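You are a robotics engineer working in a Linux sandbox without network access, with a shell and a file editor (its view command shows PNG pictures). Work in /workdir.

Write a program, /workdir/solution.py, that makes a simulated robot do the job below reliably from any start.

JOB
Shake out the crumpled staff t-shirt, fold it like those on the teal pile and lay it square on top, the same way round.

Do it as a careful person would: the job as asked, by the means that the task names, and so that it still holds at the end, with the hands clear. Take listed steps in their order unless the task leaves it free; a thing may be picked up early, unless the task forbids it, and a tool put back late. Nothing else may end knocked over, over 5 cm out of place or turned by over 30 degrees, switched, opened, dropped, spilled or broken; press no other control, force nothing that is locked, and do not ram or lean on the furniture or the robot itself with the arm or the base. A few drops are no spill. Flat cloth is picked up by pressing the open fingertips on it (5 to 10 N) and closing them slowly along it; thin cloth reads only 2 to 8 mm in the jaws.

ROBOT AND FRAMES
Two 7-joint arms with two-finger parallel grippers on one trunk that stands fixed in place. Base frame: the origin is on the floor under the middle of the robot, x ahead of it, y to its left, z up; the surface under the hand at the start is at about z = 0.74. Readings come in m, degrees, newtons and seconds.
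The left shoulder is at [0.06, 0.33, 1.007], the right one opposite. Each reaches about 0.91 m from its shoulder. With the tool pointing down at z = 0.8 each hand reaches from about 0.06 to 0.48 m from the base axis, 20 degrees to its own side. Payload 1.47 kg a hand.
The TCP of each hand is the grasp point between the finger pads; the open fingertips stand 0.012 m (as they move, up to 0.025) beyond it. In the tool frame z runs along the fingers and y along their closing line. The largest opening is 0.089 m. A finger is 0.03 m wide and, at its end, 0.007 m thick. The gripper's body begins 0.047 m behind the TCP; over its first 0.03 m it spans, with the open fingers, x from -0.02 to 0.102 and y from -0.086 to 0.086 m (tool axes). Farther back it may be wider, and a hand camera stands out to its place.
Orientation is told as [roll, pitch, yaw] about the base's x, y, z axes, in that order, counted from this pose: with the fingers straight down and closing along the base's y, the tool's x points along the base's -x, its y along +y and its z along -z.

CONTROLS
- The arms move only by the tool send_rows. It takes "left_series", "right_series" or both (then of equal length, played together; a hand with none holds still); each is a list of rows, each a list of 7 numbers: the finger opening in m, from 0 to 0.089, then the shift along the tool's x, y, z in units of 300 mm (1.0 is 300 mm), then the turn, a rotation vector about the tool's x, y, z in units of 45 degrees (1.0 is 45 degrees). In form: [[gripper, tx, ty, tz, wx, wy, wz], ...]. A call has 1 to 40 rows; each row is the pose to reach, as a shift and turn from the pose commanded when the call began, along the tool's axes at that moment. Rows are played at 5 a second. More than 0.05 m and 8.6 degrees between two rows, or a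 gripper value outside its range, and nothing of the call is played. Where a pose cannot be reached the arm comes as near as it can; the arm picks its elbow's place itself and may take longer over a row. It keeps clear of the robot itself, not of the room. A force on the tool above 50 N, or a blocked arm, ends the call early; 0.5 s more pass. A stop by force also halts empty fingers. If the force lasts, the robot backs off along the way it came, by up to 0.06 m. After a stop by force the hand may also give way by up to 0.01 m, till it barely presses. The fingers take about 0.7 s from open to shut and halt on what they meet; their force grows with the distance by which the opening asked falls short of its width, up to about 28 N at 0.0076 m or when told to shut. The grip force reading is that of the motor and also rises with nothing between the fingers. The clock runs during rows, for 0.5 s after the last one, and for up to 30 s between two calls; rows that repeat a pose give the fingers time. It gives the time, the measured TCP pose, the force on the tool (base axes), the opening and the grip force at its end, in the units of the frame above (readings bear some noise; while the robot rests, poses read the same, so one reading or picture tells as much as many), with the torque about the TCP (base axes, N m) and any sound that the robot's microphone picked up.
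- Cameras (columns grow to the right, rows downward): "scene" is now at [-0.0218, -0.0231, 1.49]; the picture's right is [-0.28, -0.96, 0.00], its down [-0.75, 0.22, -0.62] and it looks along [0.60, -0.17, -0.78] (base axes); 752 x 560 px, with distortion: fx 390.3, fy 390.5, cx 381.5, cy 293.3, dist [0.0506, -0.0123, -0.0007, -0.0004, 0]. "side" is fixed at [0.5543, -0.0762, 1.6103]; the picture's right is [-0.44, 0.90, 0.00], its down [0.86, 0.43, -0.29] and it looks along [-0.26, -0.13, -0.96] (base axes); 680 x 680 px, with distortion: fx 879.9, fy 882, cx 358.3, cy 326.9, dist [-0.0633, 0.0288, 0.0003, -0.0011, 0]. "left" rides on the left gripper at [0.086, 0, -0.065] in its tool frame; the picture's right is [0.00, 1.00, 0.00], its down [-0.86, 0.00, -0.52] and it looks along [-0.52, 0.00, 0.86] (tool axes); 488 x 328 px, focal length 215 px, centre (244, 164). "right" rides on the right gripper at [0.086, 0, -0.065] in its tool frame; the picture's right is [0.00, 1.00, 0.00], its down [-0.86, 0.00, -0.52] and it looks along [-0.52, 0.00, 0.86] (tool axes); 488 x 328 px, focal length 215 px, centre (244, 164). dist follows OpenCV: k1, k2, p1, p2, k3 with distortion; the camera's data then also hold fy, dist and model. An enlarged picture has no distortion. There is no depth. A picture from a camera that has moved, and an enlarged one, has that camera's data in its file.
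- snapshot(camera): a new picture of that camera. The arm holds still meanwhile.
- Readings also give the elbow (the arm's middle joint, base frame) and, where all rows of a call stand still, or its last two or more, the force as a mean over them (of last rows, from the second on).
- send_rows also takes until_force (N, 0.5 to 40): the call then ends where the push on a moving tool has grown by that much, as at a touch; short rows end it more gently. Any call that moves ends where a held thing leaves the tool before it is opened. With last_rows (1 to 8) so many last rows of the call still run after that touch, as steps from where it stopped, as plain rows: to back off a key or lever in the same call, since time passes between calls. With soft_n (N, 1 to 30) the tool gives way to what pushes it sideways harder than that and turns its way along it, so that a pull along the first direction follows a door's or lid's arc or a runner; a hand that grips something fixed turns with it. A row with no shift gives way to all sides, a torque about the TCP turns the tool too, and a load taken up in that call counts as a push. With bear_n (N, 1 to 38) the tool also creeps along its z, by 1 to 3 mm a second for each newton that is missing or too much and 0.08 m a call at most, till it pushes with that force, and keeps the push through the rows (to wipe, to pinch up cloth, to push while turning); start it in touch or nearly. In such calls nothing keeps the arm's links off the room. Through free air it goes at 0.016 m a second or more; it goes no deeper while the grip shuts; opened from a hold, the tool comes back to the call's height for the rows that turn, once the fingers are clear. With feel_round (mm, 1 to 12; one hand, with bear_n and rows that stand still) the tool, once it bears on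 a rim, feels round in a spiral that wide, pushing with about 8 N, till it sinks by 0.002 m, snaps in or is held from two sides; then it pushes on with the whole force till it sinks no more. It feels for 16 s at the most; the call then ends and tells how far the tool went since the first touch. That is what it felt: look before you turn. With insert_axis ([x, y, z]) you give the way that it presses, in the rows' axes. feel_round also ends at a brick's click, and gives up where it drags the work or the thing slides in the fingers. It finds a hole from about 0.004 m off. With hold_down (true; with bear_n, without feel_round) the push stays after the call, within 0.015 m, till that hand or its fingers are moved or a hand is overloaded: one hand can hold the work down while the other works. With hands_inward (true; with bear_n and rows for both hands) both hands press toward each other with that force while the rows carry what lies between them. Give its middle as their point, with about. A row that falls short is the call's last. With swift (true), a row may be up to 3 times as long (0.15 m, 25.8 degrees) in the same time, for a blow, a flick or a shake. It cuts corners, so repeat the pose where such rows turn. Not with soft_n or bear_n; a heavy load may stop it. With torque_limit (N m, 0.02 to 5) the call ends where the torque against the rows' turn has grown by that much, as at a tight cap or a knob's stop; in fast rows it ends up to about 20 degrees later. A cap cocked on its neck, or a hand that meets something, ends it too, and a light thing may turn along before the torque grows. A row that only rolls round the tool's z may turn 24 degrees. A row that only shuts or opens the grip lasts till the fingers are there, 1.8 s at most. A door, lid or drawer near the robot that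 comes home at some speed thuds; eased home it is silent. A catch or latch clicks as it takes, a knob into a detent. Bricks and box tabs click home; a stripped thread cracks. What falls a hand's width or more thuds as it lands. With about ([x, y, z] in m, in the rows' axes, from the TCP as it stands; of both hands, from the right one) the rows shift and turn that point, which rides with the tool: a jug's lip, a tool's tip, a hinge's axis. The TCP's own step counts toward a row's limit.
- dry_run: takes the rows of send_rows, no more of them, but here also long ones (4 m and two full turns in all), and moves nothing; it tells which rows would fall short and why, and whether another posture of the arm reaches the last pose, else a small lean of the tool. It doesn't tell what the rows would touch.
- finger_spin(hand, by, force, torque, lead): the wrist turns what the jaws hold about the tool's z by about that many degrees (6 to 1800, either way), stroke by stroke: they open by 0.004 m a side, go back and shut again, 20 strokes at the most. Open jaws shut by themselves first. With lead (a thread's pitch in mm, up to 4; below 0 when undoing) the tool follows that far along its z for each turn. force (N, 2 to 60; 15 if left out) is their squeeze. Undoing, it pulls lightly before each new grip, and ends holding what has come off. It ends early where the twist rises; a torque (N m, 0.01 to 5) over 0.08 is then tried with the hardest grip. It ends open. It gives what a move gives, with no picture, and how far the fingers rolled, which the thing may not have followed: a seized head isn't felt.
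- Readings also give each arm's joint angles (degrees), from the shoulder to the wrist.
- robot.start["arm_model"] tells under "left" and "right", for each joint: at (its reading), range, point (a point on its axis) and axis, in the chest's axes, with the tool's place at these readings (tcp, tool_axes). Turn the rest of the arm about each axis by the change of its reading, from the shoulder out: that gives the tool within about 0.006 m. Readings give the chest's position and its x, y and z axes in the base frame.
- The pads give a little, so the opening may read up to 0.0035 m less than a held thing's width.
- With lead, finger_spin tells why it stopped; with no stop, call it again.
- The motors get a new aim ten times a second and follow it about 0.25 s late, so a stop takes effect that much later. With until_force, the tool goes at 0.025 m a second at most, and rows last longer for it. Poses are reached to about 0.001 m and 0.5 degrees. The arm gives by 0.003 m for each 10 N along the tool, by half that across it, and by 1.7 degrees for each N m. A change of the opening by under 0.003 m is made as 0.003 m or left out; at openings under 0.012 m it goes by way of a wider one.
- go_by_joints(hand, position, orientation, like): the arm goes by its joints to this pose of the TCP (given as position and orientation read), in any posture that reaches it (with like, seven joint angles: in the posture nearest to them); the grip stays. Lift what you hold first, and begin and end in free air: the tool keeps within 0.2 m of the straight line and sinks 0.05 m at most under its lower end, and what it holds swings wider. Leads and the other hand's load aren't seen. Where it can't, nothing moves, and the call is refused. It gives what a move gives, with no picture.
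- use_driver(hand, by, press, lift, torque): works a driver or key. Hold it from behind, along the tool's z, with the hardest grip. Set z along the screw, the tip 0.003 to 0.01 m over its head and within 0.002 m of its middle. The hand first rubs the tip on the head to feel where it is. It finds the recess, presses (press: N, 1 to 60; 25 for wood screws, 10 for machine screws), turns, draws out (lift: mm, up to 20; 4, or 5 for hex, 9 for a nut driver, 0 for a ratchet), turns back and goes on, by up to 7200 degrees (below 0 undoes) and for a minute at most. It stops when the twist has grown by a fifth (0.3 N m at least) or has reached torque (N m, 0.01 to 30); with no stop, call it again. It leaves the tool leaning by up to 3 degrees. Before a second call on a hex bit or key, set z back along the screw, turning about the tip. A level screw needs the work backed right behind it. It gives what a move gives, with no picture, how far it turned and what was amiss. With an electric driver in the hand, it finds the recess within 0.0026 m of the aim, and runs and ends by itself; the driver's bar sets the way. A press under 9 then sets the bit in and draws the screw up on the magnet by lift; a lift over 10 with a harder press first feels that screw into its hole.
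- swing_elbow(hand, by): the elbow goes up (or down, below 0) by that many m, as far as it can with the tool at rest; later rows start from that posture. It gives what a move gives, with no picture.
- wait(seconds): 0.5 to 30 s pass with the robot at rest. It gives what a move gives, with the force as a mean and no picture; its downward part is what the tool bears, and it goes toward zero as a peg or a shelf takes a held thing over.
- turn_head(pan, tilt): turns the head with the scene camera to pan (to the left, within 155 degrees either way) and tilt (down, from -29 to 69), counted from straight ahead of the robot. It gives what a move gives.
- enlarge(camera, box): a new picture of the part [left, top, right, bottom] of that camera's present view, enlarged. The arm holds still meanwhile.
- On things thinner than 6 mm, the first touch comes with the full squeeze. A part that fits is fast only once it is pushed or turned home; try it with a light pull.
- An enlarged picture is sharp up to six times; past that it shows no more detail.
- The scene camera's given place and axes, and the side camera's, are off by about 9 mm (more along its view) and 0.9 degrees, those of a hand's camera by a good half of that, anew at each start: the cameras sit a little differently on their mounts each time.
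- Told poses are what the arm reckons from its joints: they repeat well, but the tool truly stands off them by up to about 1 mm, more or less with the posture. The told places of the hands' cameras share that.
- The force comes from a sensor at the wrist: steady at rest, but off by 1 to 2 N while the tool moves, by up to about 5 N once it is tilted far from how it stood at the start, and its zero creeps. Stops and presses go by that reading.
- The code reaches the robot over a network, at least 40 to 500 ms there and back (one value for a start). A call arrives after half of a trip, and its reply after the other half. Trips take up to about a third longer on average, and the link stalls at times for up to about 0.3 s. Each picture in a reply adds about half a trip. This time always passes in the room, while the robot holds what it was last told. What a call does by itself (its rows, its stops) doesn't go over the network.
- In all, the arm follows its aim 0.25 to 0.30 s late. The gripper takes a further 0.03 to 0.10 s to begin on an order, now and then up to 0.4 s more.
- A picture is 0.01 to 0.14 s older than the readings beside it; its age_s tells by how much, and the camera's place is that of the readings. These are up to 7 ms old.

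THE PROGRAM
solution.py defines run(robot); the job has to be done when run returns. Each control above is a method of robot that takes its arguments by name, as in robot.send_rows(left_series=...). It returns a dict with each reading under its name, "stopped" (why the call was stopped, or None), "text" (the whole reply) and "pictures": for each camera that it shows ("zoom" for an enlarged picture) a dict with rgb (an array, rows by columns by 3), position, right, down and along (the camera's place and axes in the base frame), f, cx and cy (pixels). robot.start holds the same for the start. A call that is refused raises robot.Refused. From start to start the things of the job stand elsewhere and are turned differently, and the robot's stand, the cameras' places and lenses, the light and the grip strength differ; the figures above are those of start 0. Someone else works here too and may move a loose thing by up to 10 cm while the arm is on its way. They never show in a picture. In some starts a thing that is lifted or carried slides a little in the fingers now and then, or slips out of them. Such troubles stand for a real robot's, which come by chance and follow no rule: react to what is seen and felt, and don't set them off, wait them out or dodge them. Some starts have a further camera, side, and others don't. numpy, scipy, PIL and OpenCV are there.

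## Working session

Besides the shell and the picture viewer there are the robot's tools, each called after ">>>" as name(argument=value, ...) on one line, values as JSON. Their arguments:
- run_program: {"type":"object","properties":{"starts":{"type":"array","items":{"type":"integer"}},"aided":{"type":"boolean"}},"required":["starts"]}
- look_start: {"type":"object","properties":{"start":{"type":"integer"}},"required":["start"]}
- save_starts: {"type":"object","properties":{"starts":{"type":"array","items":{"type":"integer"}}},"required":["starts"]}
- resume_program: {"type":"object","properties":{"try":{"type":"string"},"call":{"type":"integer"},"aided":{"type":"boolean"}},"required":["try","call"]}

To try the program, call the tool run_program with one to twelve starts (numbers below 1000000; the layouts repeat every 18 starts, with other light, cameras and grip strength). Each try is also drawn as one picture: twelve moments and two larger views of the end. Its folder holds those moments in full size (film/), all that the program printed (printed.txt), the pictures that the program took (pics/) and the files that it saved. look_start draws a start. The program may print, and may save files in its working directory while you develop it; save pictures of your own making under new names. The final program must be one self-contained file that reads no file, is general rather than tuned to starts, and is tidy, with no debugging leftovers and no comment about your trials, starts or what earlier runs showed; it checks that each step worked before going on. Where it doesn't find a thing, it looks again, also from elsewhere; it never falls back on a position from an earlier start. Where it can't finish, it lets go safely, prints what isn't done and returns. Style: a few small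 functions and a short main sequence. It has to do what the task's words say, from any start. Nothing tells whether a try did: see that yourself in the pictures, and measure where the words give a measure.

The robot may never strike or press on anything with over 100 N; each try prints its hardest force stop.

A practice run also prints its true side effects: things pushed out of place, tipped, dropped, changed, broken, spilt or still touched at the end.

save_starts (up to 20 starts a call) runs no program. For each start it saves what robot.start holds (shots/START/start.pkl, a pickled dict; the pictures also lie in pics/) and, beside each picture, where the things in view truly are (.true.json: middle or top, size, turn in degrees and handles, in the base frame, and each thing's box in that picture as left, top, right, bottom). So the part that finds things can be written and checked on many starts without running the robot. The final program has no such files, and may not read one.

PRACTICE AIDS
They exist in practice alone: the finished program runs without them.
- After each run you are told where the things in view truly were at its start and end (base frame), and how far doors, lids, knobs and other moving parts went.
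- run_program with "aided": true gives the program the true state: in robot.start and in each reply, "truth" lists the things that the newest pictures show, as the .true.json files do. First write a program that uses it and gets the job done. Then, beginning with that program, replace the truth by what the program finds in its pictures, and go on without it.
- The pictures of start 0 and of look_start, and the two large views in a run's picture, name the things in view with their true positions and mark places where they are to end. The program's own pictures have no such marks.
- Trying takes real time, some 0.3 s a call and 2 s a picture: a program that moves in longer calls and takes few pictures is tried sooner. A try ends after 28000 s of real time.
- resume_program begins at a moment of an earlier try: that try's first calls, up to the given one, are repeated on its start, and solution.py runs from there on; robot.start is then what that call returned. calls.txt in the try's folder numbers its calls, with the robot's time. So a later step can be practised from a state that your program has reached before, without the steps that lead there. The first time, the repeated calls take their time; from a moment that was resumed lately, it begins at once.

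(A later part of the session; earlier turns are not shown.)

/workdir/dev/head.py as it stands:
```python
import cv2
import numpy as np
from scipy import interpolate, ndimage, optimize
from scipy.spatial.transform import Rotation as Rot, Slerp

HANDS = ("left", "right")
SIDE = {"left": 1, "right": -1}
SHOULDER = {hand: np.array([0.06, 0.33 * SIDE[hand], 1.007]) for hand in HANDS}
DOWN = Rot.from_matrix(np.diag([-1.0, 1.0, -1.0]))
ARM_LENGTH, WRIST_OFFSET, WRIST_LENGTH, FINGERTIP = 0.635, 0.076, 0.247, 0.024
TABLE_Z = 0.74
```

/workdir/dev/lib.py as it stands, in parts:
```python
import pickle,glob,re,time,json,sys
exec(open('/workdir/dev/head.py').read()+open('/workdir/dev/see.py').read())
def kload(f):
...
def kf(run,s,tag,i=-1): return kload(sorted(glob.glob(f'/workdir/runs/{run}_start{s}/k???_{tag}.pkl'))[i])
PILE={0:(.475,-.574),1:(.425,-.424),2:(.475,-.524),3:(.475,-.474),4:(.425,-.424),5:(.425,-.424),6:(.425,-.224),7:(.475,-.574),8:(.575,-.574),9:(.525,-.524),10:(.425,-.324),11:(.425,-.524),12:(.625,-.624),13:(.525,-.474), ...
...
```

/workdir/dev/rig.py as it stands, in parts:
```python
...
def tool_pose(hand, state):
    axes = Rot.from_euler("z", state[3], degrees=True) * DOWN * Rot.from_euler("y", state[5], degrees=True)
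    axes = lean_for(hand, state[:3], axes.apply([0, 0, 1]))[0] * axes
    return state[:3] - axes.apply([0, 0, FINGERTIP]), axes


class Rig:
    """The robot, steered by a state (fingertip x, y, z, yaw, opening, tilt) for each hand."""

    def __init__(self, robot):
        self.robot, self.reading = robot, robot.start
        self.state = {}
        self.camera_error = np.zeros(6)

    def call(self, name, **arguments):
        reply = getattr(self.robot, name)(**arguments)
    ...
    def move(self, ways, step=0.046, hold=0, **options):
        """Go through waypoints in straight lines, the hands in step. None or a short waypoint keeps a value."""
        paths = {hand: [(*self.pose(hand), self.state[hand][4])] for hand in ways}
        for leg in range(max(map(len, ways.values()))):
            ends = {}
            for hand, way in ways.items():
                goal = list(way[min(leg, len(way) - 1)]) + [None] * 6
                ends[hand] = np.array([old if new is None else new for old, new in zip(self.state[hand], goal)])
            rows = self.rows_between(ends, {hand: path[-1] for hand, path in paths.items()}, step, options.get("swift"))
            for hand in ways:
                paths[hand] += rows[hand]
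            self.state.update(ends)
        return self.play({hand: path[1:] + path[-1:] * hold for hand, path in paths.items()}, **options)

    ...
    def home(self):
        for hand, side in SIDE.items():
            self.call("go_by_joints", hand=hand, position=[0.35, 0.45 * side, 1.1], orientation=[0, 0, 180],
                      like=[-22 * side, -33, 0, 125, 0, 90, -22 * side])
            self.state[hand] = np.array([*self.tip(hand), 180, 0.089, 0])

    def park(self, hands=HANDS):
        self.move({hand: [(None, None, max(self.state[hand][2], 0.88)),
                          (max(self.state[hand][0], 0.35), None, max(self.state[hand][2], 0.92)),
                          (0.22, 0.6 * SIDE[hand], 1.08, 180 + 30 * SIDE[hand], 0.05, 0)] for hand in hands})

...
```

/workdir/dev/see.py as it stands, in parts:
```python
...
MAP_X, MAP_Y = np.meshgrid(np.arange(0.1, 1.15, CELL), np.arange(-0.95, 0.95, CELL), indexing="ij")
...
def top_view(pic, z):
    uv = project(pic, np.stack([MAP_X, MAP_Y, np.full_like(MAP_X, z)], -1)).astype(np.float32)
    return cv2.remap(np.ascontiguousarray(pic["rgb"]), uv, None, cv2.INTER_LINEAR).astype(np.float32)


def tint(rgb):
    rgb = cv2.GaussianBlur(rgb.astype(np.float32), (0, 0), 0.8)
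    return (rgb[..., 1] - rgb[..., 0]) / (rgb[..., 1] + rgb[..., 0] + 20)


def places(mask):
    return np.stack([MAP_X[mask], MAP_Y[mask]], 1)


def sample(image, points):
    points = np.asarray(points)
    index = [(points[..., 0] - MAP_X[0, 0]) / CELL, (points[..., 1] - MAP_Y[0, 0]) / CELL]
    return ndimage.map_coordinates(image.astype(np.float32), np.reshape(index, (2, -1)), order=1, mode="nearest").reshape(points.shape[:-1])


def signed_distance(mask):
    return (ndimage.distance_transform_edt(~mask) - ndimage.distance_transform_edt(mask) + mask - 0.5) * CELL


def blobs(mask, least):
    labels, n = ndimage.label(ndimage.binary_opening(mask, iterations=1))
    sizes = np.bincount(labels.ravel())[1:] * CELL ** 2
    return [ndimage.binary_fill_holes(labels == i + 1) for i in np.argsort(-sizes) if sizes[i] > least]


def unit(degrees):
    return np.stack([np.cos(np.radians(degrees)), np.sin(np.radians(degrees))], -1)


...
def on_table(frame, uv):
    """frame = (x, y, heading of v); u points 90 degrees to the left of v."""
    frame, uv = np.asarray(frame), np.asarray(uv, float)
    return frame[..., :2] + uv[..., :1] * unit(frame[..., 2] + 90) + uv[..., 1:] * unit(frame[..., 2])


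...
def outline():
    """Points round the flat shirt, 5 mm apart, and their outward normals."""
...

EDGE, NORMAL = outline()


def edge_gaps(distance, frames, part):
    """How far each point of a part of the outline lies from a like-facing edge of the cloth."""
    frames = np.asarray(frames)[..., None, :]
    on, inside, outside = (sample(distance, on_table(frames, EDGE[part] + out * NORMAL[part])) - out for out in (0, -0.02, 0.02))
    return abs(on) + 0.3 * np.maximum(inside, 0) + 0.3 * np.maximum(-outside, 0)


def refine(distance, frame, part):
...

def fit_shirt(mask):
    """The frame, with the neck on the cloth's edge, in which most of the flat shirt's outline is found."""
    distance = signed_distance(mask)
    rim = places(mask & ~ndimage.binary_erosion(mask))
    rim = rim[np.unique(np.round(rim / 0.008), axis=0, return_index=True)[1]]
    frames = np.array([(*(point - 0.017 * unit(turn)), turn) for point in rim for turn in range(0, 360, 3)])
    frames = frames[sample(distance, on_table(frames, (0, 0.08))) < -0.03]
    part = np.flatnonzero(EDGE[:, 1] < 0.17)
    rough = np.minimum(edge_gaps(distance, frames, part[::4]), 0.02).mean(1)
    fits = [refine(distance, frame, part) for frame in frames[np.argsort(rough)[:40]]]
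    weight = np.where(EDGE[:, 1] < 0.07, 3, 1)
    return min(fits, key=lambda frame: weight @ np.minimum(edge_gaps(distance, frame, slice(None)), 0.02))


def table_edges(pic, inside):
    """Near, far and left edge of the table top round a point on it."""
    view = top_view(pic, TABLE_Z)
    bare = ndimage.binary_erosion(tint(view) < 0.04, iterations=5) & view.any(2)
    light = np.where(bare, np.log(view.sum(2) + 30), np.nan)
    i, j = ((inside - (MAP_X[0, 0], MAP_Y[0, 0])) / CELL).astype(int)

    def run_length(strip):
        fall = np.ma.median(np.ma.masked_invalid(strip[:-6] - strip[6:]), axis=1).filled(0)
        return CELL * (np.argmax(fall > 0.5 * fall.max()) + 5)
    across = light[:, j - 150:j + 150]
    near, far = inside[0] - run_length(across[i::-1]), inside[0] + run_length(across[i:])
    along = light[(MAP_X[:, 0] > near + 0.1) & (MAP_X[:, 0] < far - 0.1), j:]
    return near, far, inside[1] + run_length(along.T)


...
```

View /workdir/dev/m.png

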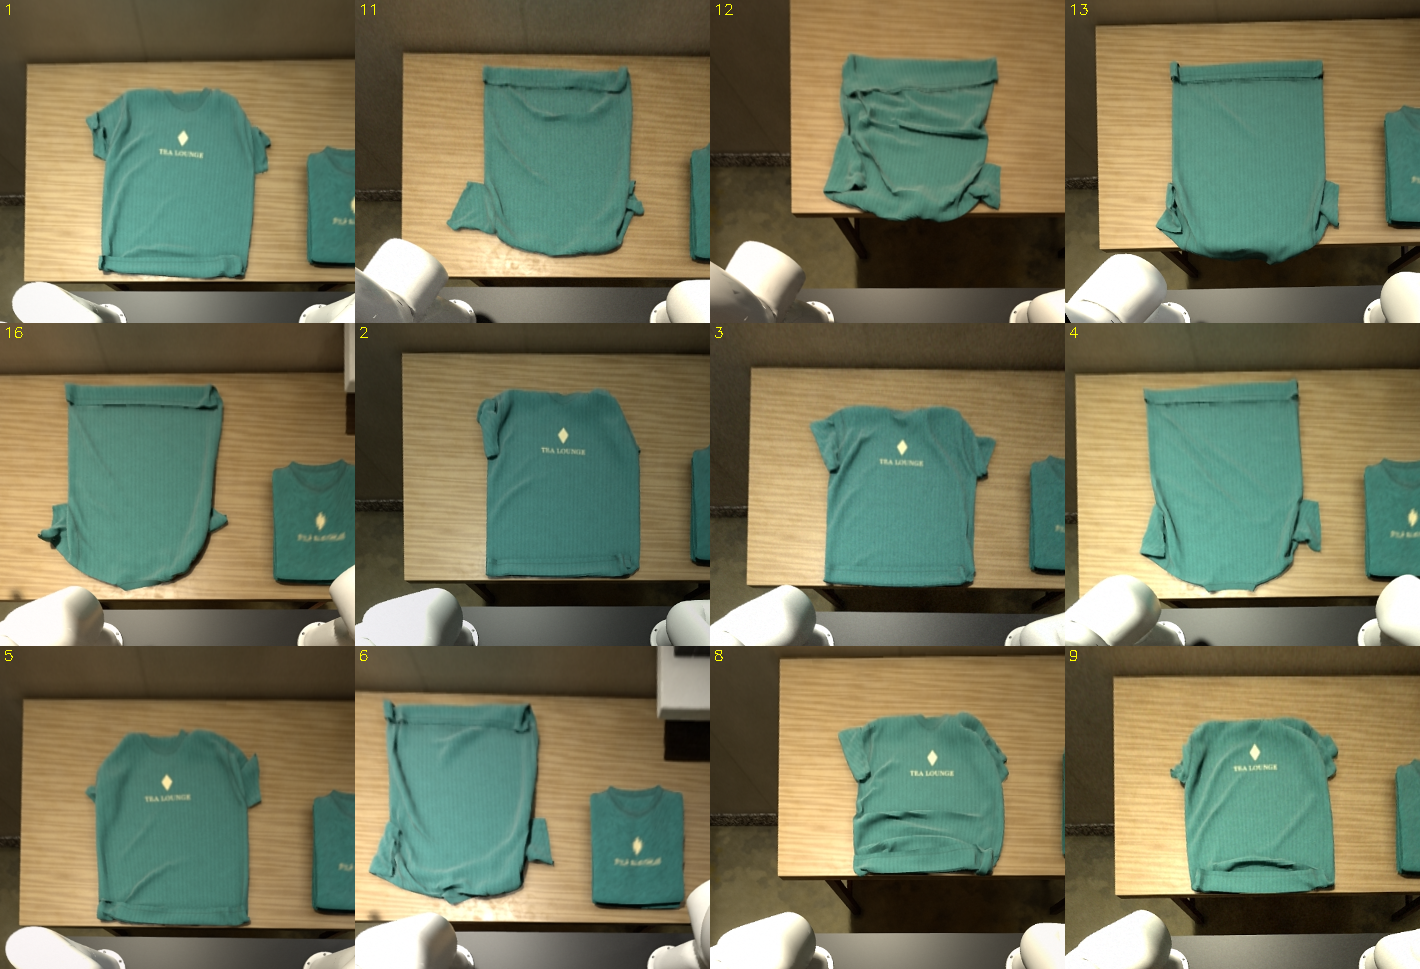

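```bash
cd /workdir
cp dev/steps.py dev/steps5.py && python3 - <<'E'
s=open('dev/rig.py').read()
s=s.replace('''    axes = Rot.from_euler("z", state[3], degrees=True) * DOWN * Rot.from_euler("y", state[5], degrees=True)
''','''    axes = Rot.from_rotvec([state[6], -state[5], 0], degrees=True) * Rot.from_euler("z", state[3], degrees=True) * DOWN
''')
s=s.replace("(fingertip x, y, z, yaw, opening, tilt)","(fingertip x, y, z, yaw, opening, lean to x, lean to y)")
s=s.replace("[None] * 6","[None] * 7").replace("180, 0.089, 0])","180, 0.089, 0, 0])").replace("0.05, 0)] for hand","0.05, 0, 0)] for hand")
open('dev/rig.py','w').write(s)
s=open('dev/see.py').read()
a=s.index('def fit_shirt'); b=s.index('def table_edges')
s=s[:a]+'''def fit_part(mask, anchor, part, headings):
    """The frame, with a point of the outline on the cloth's edge, in which a part of the outline fits best."""
    distance = signed_distance(mask)
    rim = places(mask & ~ndimage.binary_erosion(mask))
    rim = rim[np.unique(np.round(rim / 0.008), axis=0, return_index=True)[1]]
    frames = np.array([(*(point - anchor * unit(turn)), turn) for point in rim for turn in headings])
    rough = np.minimum(edge_gaps(distance, frames, np.flatnonzero(part)[::4]), 0.02).mean(1)
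    fits = [refine(distance, frame, part) for frame in frames[np.argsort(rough)[:30]]]
    gaps = np.minimum(edge_gaps(distance, fits, part), 0.03).mean(1)
    return fits[np.argmin(gaps)], gaps.min()


'''+s[b:]
s=s.replace("EDGE, NORMAL = outline()\n","EDGE, NORMAL = outline()\nU, V = EDGE.T\n")
open('dev/see.py','w').write(s)
E
cat > /tmp/t4.py <<'E'
exec(open('/workdir/dev/lib.py').read())
E_=[]
for s in [5,4,1,11,16,3,2,13,9,8,12]:
  out=[]
  for i in (1,2,3):
    pic=kf('007',s,'lay',i); v=top_view(pic,0.744); m=blobs((tint(v)>0.06)&(MAP_Y>PILE[s][1]+0.15),0.005)[0]
    f,g=fit_part(m,0.66,V>0.45,range(140,221,3)); f2,g2=fit_part(m,0.017,(V<0.17)&(U<0.13),range(270,360,3))
    out.append(f'hem {g*1000:.1f} col {g2*1000:.1f}')
    D=signed_distance(m)
    if g<0.008:
        out[-1]+=' w%.3f'%(0.466-np.median(sample(D,on_table(f,[(0.233,v) for v in np.arange(.45,.62,.01)])))-np.median(sample(D,on_table(f,[(-0.233,v) for v in np.arange(.45,.62,.01)]))))
    if g2<0.006 and i<3: E_.append(sample(D,on_table(f2,EDGE)))
  print(s,out)
E_=np.median(E_,0)
print([(round(u,3),round(v,3),round(1000*e)) for u,v,e in list(zip(U.tolist(),V.tolist(),E_.tolist()))[::-1][:135:4]])
E
python3 /tmp/t4.py
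```

```text
5 ['hem 6.0 col 11.8 w0.478', 'hem 16.0 col 6.5', 'hem 14.1 col 8.1']
4 ['hem 5.9 col 12.3 w0.481', 'hem 14.7 col 2.8', 'hem 14.6 col 7.9']
1 ['hem 4.9 col 13.2 w0.479', 'hem 13.2 col 5.7', 'hem 9.7 col 8.1']
11 ['hem 6.4 col 11.6 w0.479', 'hem 13.4 col 7.7', 'hem 5.8 col 13.0 w0.482']
16 ['hem 5.8 col 13.3 w0.476', 'hem 5.3 col 12.8 w0.477', 'hem 15.3 col 11.8']
3 ['hem 15.0 col 8.9', 'hem 5.3 col 13.3 w0.474', 'hem 14.1 col 3.7']
2 ['hem 7.8 col 13.4 w0.486', 'hem 15.8 col 4.4', 'hem 15.0 col 8.5']
13 ['hem 5.4 col 13.0 w0.476', 'hem 14.7 col 3.0', 'hem 9.8 col 7.3']
9 ['hem 6.8 col 12.4 w0.482', 'hem 14.2 col 4.6', 'hem 10.6 col 7.6']
8 ['hem 5.8 col 13.3 w0.482', 'hem 14.1 col 2.6', 'hem 10.5 col 7.1']
12 ['hem 5.4 col 13.7 w0.480', 'hem 14.4 col 2.5', 'hem 12.8 col 5.5']
[(-0.003, 0.017, -1), (-0.023, 0.015, 0), (-0.041, 0.013, 1), (-0.06, 0.006, 1), (-0.078, 0.002, 1), (-0.091, 0.017, -1), (-0.106, 0.027, -3), (-0.125, 0.033, -1), (-0.144, 0.04, 0), (-0.163, 0.047, 1), (-0.182, 0.053, 2), (-0.201, 0.06, 4), (-0.219, 0.072, 2), (-0.235, 0.084, 1), (-0.251, 0.096, 0), (-0.268, 0.107, 0), (-0.284, 0.119, 0), (-0.3, 0.131, -1), (-0.316, 0.142, -1), (-0.333, 0.154, -1), (-0.349, 0.166, 0), (-0.343, 0.181, -16), (-0.333, 0.199, -17), (-0.324, 0.217, -13), (-0.314, 0.234, -11), (-0.305, 0.252, -8), (-0.295, 0.269, -6), (-0.285, 0.287, -3), (-0.273, 0.3, -3), (-0.255, 0.293, -4), (-0.236, 0.285, -8), (-0.234, 0.303, 1), (-0.234, 0.323, 3), (-0.234, 0.343, 5)]
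```

```bash
cd /workdir && ls && ls dev runs && cat dev/mk.sh dev/head.py dev/see.py
```

```text
__pycache__
dev
pics
runs
shots
solution.py
start0
dev:
dbg.py
e1.py
e2.py
e3.py
e4.py
e5.py
fake.py
fake2.py
geo.py
head.py
kv.py
lib.py
lib0.py
lib1.py
m.png
m1.png
m2.png
mk.sh
mont.py
rig.py
rig_old.py
see.py
see_old.py
starts0.png
starts1.png
steps.py
steps5.py
t1.py
top.png
tops.py

runs:
002_start12
003_start5
004_start13
004_start3
004_start5
004_start6
005_start1
005_start11
005_start12
005_start13
005_start16
005_start2
005_start3
005_start4
005_start5
005_start6
005_start8
005_start9
006_start1
006_start11
006_start12
006_start13
006_start16
006_start2
006_start3
006_start4
006_start5
006_start6
006_start8
006_start9
007_start1
007_start11
007_start12
007_start13
007_start16
007_start2
007_start3
007_start4
007_start5
007_start6
007_start8
007_start9
#!/bin/bash
cd /workdir; cat "$@" > /workdir/solution.py; python3 -m py_compile solution.py; date
import cv2
import numpy as np
from scipy import interpolate, ndimage, optimize
from scipy.spatial.transform import Rotation as Rot, Slerp

HANDS = ("left", "right")
SIDE = {"left": 1, "right": -1}
SHOULDER = {hand: np.array([0.06, 0.33 * SIDE[hand], 1.007]) for hand in HANDS}
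DOWN = Rot.from_matrix(np.diag([-1.0, 1.0, -1.0]))
ARM_LENGTH, WRIST_OFFSET, WRIST_LENGTH, FINGERTIP = 0.635, 0.076, 0.247, 0.024
TABLE_Z = 0.74

# ---------------------------------------------------------------- seeing
CELL = 0.002
MAP_X, MAP_Y = np.meshgrid(np.arange(0.1, 1.15, CELL), np.arange(-0.95, 0.95, CELL), indexing="ij")
HALF_OUTLINE = np.array([(0, 0.017), (0.04, 0.013), (0.076, 0.0), (0.096, 0.023), (0.203, 0.061),
                         (0.351, 0.167), (0.277, 0.302), (0.234, 0.284), (0.233, 0.66)])


def project(pic, points):
    d = np.asarray(points) - pic["position"]
    depth = np.maximum(d @ pic["along"], 1e-3)
    x, y = d @ pic["right"] / depth, d @ pic["down"] / depth
    if pic.get("dist") is not None:
        k1, k2, p1, p2, k3 = pic["dist"]
        r2 = np.minimum(x * x + y * y, 3)
        k = 1 + r2 * (k1 + r2 * (k2 + r2 * k3))
        x, y = x * k + 2 * p1 * x * y + p2 * (r2 + 2 * x * x), y * k + 2 * p2 * x * y + p1 * (r2 + 2 * y * y)
    return np.stack([pic["f"] * x + pic["cx"], pic.get("fy", pic["f"]) * y + pic["cy"]], -1)


def corrected(pic, error):
    axes = np.stack([pic["right"], pic["down"], pic["along"]], 1)
    right, down, along = (axes @ Rot.from_rotvec(error[3:]).as_matrix()).T
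    return dict(pic, position=pic["position"] + axes @ error[:3], right=right, down=down, along=along)


def top_view(pic, z):
    uv = project(pic, np.stack([MAP_X, MAP_Y, np.full_like(MAP_X, z)], -1)).astype(np.float32)
    return cv2.remap(np.ascontiguousarray(pic["rgb"]), uv, None, cv2.INTER_LINEAR).astype(np.float32)


def tint(rgb):
    rgb = cv2.GaussianBlur(rgb.astype(np.float32), (0, 0), 0.8)
    return (rgb[..., 1] - rgb[..., 0]) / (rgb[..., 1] + rgb[..., 0] + 20)


def places(mask):
    return np.stack([MAP_X[mask], MAP_Y[mask]], 1)


def sample(image, points):
    points = np.asarray(points)
    index = [(points[..., 0] - MAP_X[0, 0]) / CELL, (points[..., 1] - MAP_Y[0, 0]) / CELL]
    return ndimage.map_coordinates(image.astype(np.float32), np.reshape(index, (2, -1)), order=1, mode="nearest").reshape(points.shape[:-1])


def signed_distance(mask):
    return (ndimage.distance_transform_edt(~mask) - ndimage.distance_transform_edt(mask) + mask - 0.5) * CELL


def blobs(mask, least):
    labels, n = ndimage.label(ndimage.binary_opening(mask, iterations=1))
    sizes = np.bincount(labels.ravel())[1:] * CELL ** 2
    return [ndimage.binary_fill_holes(labels == i + 1) for i in np.argsort(-sizes) if sizes[i] > least]


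def unit(degrees):
    return np.stack([np.cos(np.radians(degrees)), np.sin(np.radians(degrees))], -1)


def heading(v):
    return np.degrees(np.arctan2(v[1], v[0]))


def on_table(frame, uv):
    """frame = (x, y, heading of v); u points 90 degrees to the left of v."""
    frame, uv = np.asarray(frame), np.asarray(uv, float)
    return frame[..., :2] + uv[..., :1] * unit(frame[..., 2] + 90) + uv[..., 1:] * unit(frame[..., 2])


def in_frame(frame, points):
    return (points - frame[:2]) @ np.stack([unit(frame[2] + 90), unit(frame[2])], 1)


def outline():
    """Points round the flat shirt, 5 mm apart, and their outward normals."""
    corners = np.vstack([HALF_OUTLINE, HALF_OUTLINE[::-1] * (-1, 1)])
    points, normals = [], []
    for a, b in zip(corners, corners[1:]):
        length = np.linalg.norm(b - a)
        for share in np.arange(0.0025, length, 0.005) / length:
            points.append(a + share * (b - a))
            normals.append(unit(heading(b - a) - 90))
    return np.array(points), np.array(normals)


EDGE, NORMAL = outline()
U, V = EDGE.T


def edge_gaps(distance, frames, part):
    """How far each point of a part of the outline lies from a like-facing edge of the cloth."""
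    frames = np.asarray(frames)[..., None, :]
    on, inside, outside = (sample(distance, on_table(frames, EDGE[part] + out * NORMAL[part])) - out for out in (0, -0.02, 0.02))
    return abs(on) + 0.3 * np.maximum(inside, 0) + 0.3 * np.maximum(-outside, 0)


def refine(distance, frame, part):
    def miss(step):
        return np.r_[np.minimum(edge_gaps(distance, frame + step * (1, 1, 100), part), 0.025), 0.1 * step]
    def slope(step):
        return np.stack([miss(step + e) - miss(step - e) for e in 0.0005 * np.eye(3)], 1) / 0.001
    fit = optimize.least_squares(miss, np.zeros(3), slope, loss="cauchy", f_scale=0.005, x_scale=0.01, max_nfev=20)
    return frame + fit.x * (1, 1, 100)


def fit_part(mask, anchor, part, headings):
    """The frame, with a point of the outline on the cloth's edge, in which a part of the outline fits best."""
    distance = signed_distance(mask)
    rim = places(mask & ~ndimage.binary_erosion(mask))
    rim = rim[np.unique(np.round(rim / 0.008), axis=0, return_index=True)[1]]
    frames = np.array([(*(point - anchor * unit(turn)), turn) for point in rim for turn in headings])
    rough = np.minimum(edge_gaps(distance, frames, np.flatnonzero(part)[::4]), 0.02).mean(1)
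    fits = [refine(distance, frame, part) for frame in frames[np.argsort(rough)[:30]]]
    gaps = np.minimum(edge_gaps(distance, fits, part), 0.03).mean(1)
    return fits[np.argmin(gaps)], gaps.min()


def table_edges(pic, inside):
    """Near, far and left edge of the table top round a point on it."""
    view = top_view(pic, TABLE_Z)
    bare = ndimage.binary_erosion(tint(view) < 0.04, iterations=5) & view.any(2)
    light = np.where(bare, np.log(view.sum(2) + 30), np.nan)
    i, j = ((inside - (MAP_X[0, 0], MAP_Y[0, 0])) / CELL).astype(int)

    def run_length(strip):
        fall = np.ma.median(np.ma.masked_invalid(strip[:-6] - strip[6:]), axis=1).filled(0)
        return CELL * (np.argmax(fall > 0.5 * fall.max()) + 5)
    across = light[:, j - 150:j + 150]
    near, far = inside[0] - run_length(across[i::-1]), inside[0] + run_length(across[i:])
    along = light[(MAP_X[:, 0] > near + 0.1) & (MAP_X[:, 0] < far - 0.1), j:]
    return near, far, inside[1] + run_length(along.T)


def box_of(mask, about=180):
    """Frame at the middle of a rectangle of cloth, v near a given heading, and its edges (-u, +u, -v, +v)."""
    points = places(mask)
    middle, _, turn = cv2.minAreaRect(points.astype(np.float32))
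    frame = np.array([*middle, about + (turn - about + 45) % 90 - 45])
    distance = signed_distance(mask)
    for _ in range(3):
        uv = in_frame(frame, points)
        edges, slopes = [], []
        for axis, sign in ((0, -1), (0, 1), (1, -1), (1, 1)):
            along = np.linspace(-0.65, 0.65, 27) * abs(uv[:, 1 - axis]).max()
            edge = np.full(27, sign * (sign * uv[:, axis]).max())
            for _ in range(4):
                edge -= sign * sample(distance, on_table(frame, np.stack([edge, along][::1 - 2 * axis], 1)))
            edges.append(np.median(edge))
            slopes.append(np.median(edge[13:] - edge[:14]) / (along[13] - along[0]))
        frame[2] += np.degrees(np.mean(slopes[:2]))
    return frame, np.array(edges)


def pile_top(pic, mask, z):
    """Middle, heading of v and size of the pile's top, given its outline in a top view at that height."""
    frame, edges = box_of(mask)
    shrink = (pic["position"][2] - z) / (pic["position"][2] - TABLE_Z)
    foot = (edges - (1 - shrink) * in_frame(frame, pic["position"][:2]).repeat(2)) / shrink
    edges = np.where(abs(foot) < abs(edges), foot, edges).reshape(2, 2)
    return np.r_[on_table(frame, edges.mean(1)), frame[2]], edges[:, 1] - edges[:, 0]


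def finger_offset(pic, tcp, axes, opening):
    """Where the fingertips are seen in an enlarged picture, less where they should be, in pixels; and how clearly."""
    tip = 0.012 - 0.042 + np.sqrt(0.055 ** 2 - (opening / 2 - 0.009) ** 2) - 0.001
    grey = np.log(cv2.GaussianBlur(pic["rgb"].astype(np.float32).mean(2), (0, 0), 1) + 25)
    shapes = []
    for length in (0.02, 0.035):
        shape = np.zeros(grey.shape, np.uint8)
        for side in (1, -1):
            box = [(x, side * (opening / 2 + y), tip - z) for x in (-0.015, 0.015) for y in (0, 0.007) for z in (0, length)]
            cv2.fillConvexPoly(shape, cv2.convexHull(np.round(project(pic, tcp + box @ axes.T)).astype(np.int32)), 1)
        shapes.append(shape)
    disc = cv2.getStructuringElement(cv2.MORPH_ELLIPSE, (11, 11))
    outside = (cv2.dilate(shapes[0], disc) > shapes[1]).astype(np.float32)
    inside = (shapes[0] > cv2.erode(shapes[1], disc)).astype(np.float32)
    x, y, w, h = cv2.boundingRect((outside + inside).astype(np.uint8))
    kernel = (outside / outside.sum() - inside / inside.sum())[y:y + h, x:x + w]
    _, contrast, _, at = cv2.minMaxLoc(cv2.matchTemplate(grey, kernel, cv2.TM_CCORR))
    return np.subtract(at, (x, y)), contrast


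def camera_error(sightings):
    """Shift and turn of the head camera on its mount, from (picture, point, pixel) triples."""
    def miss(error):
        off = [(project(corrected(pic, error), point) - pixel) / pic["f"] / 0.0015 for pic, point, pixel in sightings]
        return np.r_[np.ravel(off), error / [0.009, 0.009, 0.015, 0.016, 0.016, 0.016]]
    fit = optimize.least_squares(miss, np.zeros(6), loss="soft_l1", x_scale=0.01)
    return fit.x, abs(fit.fun[:-6]).max()
```

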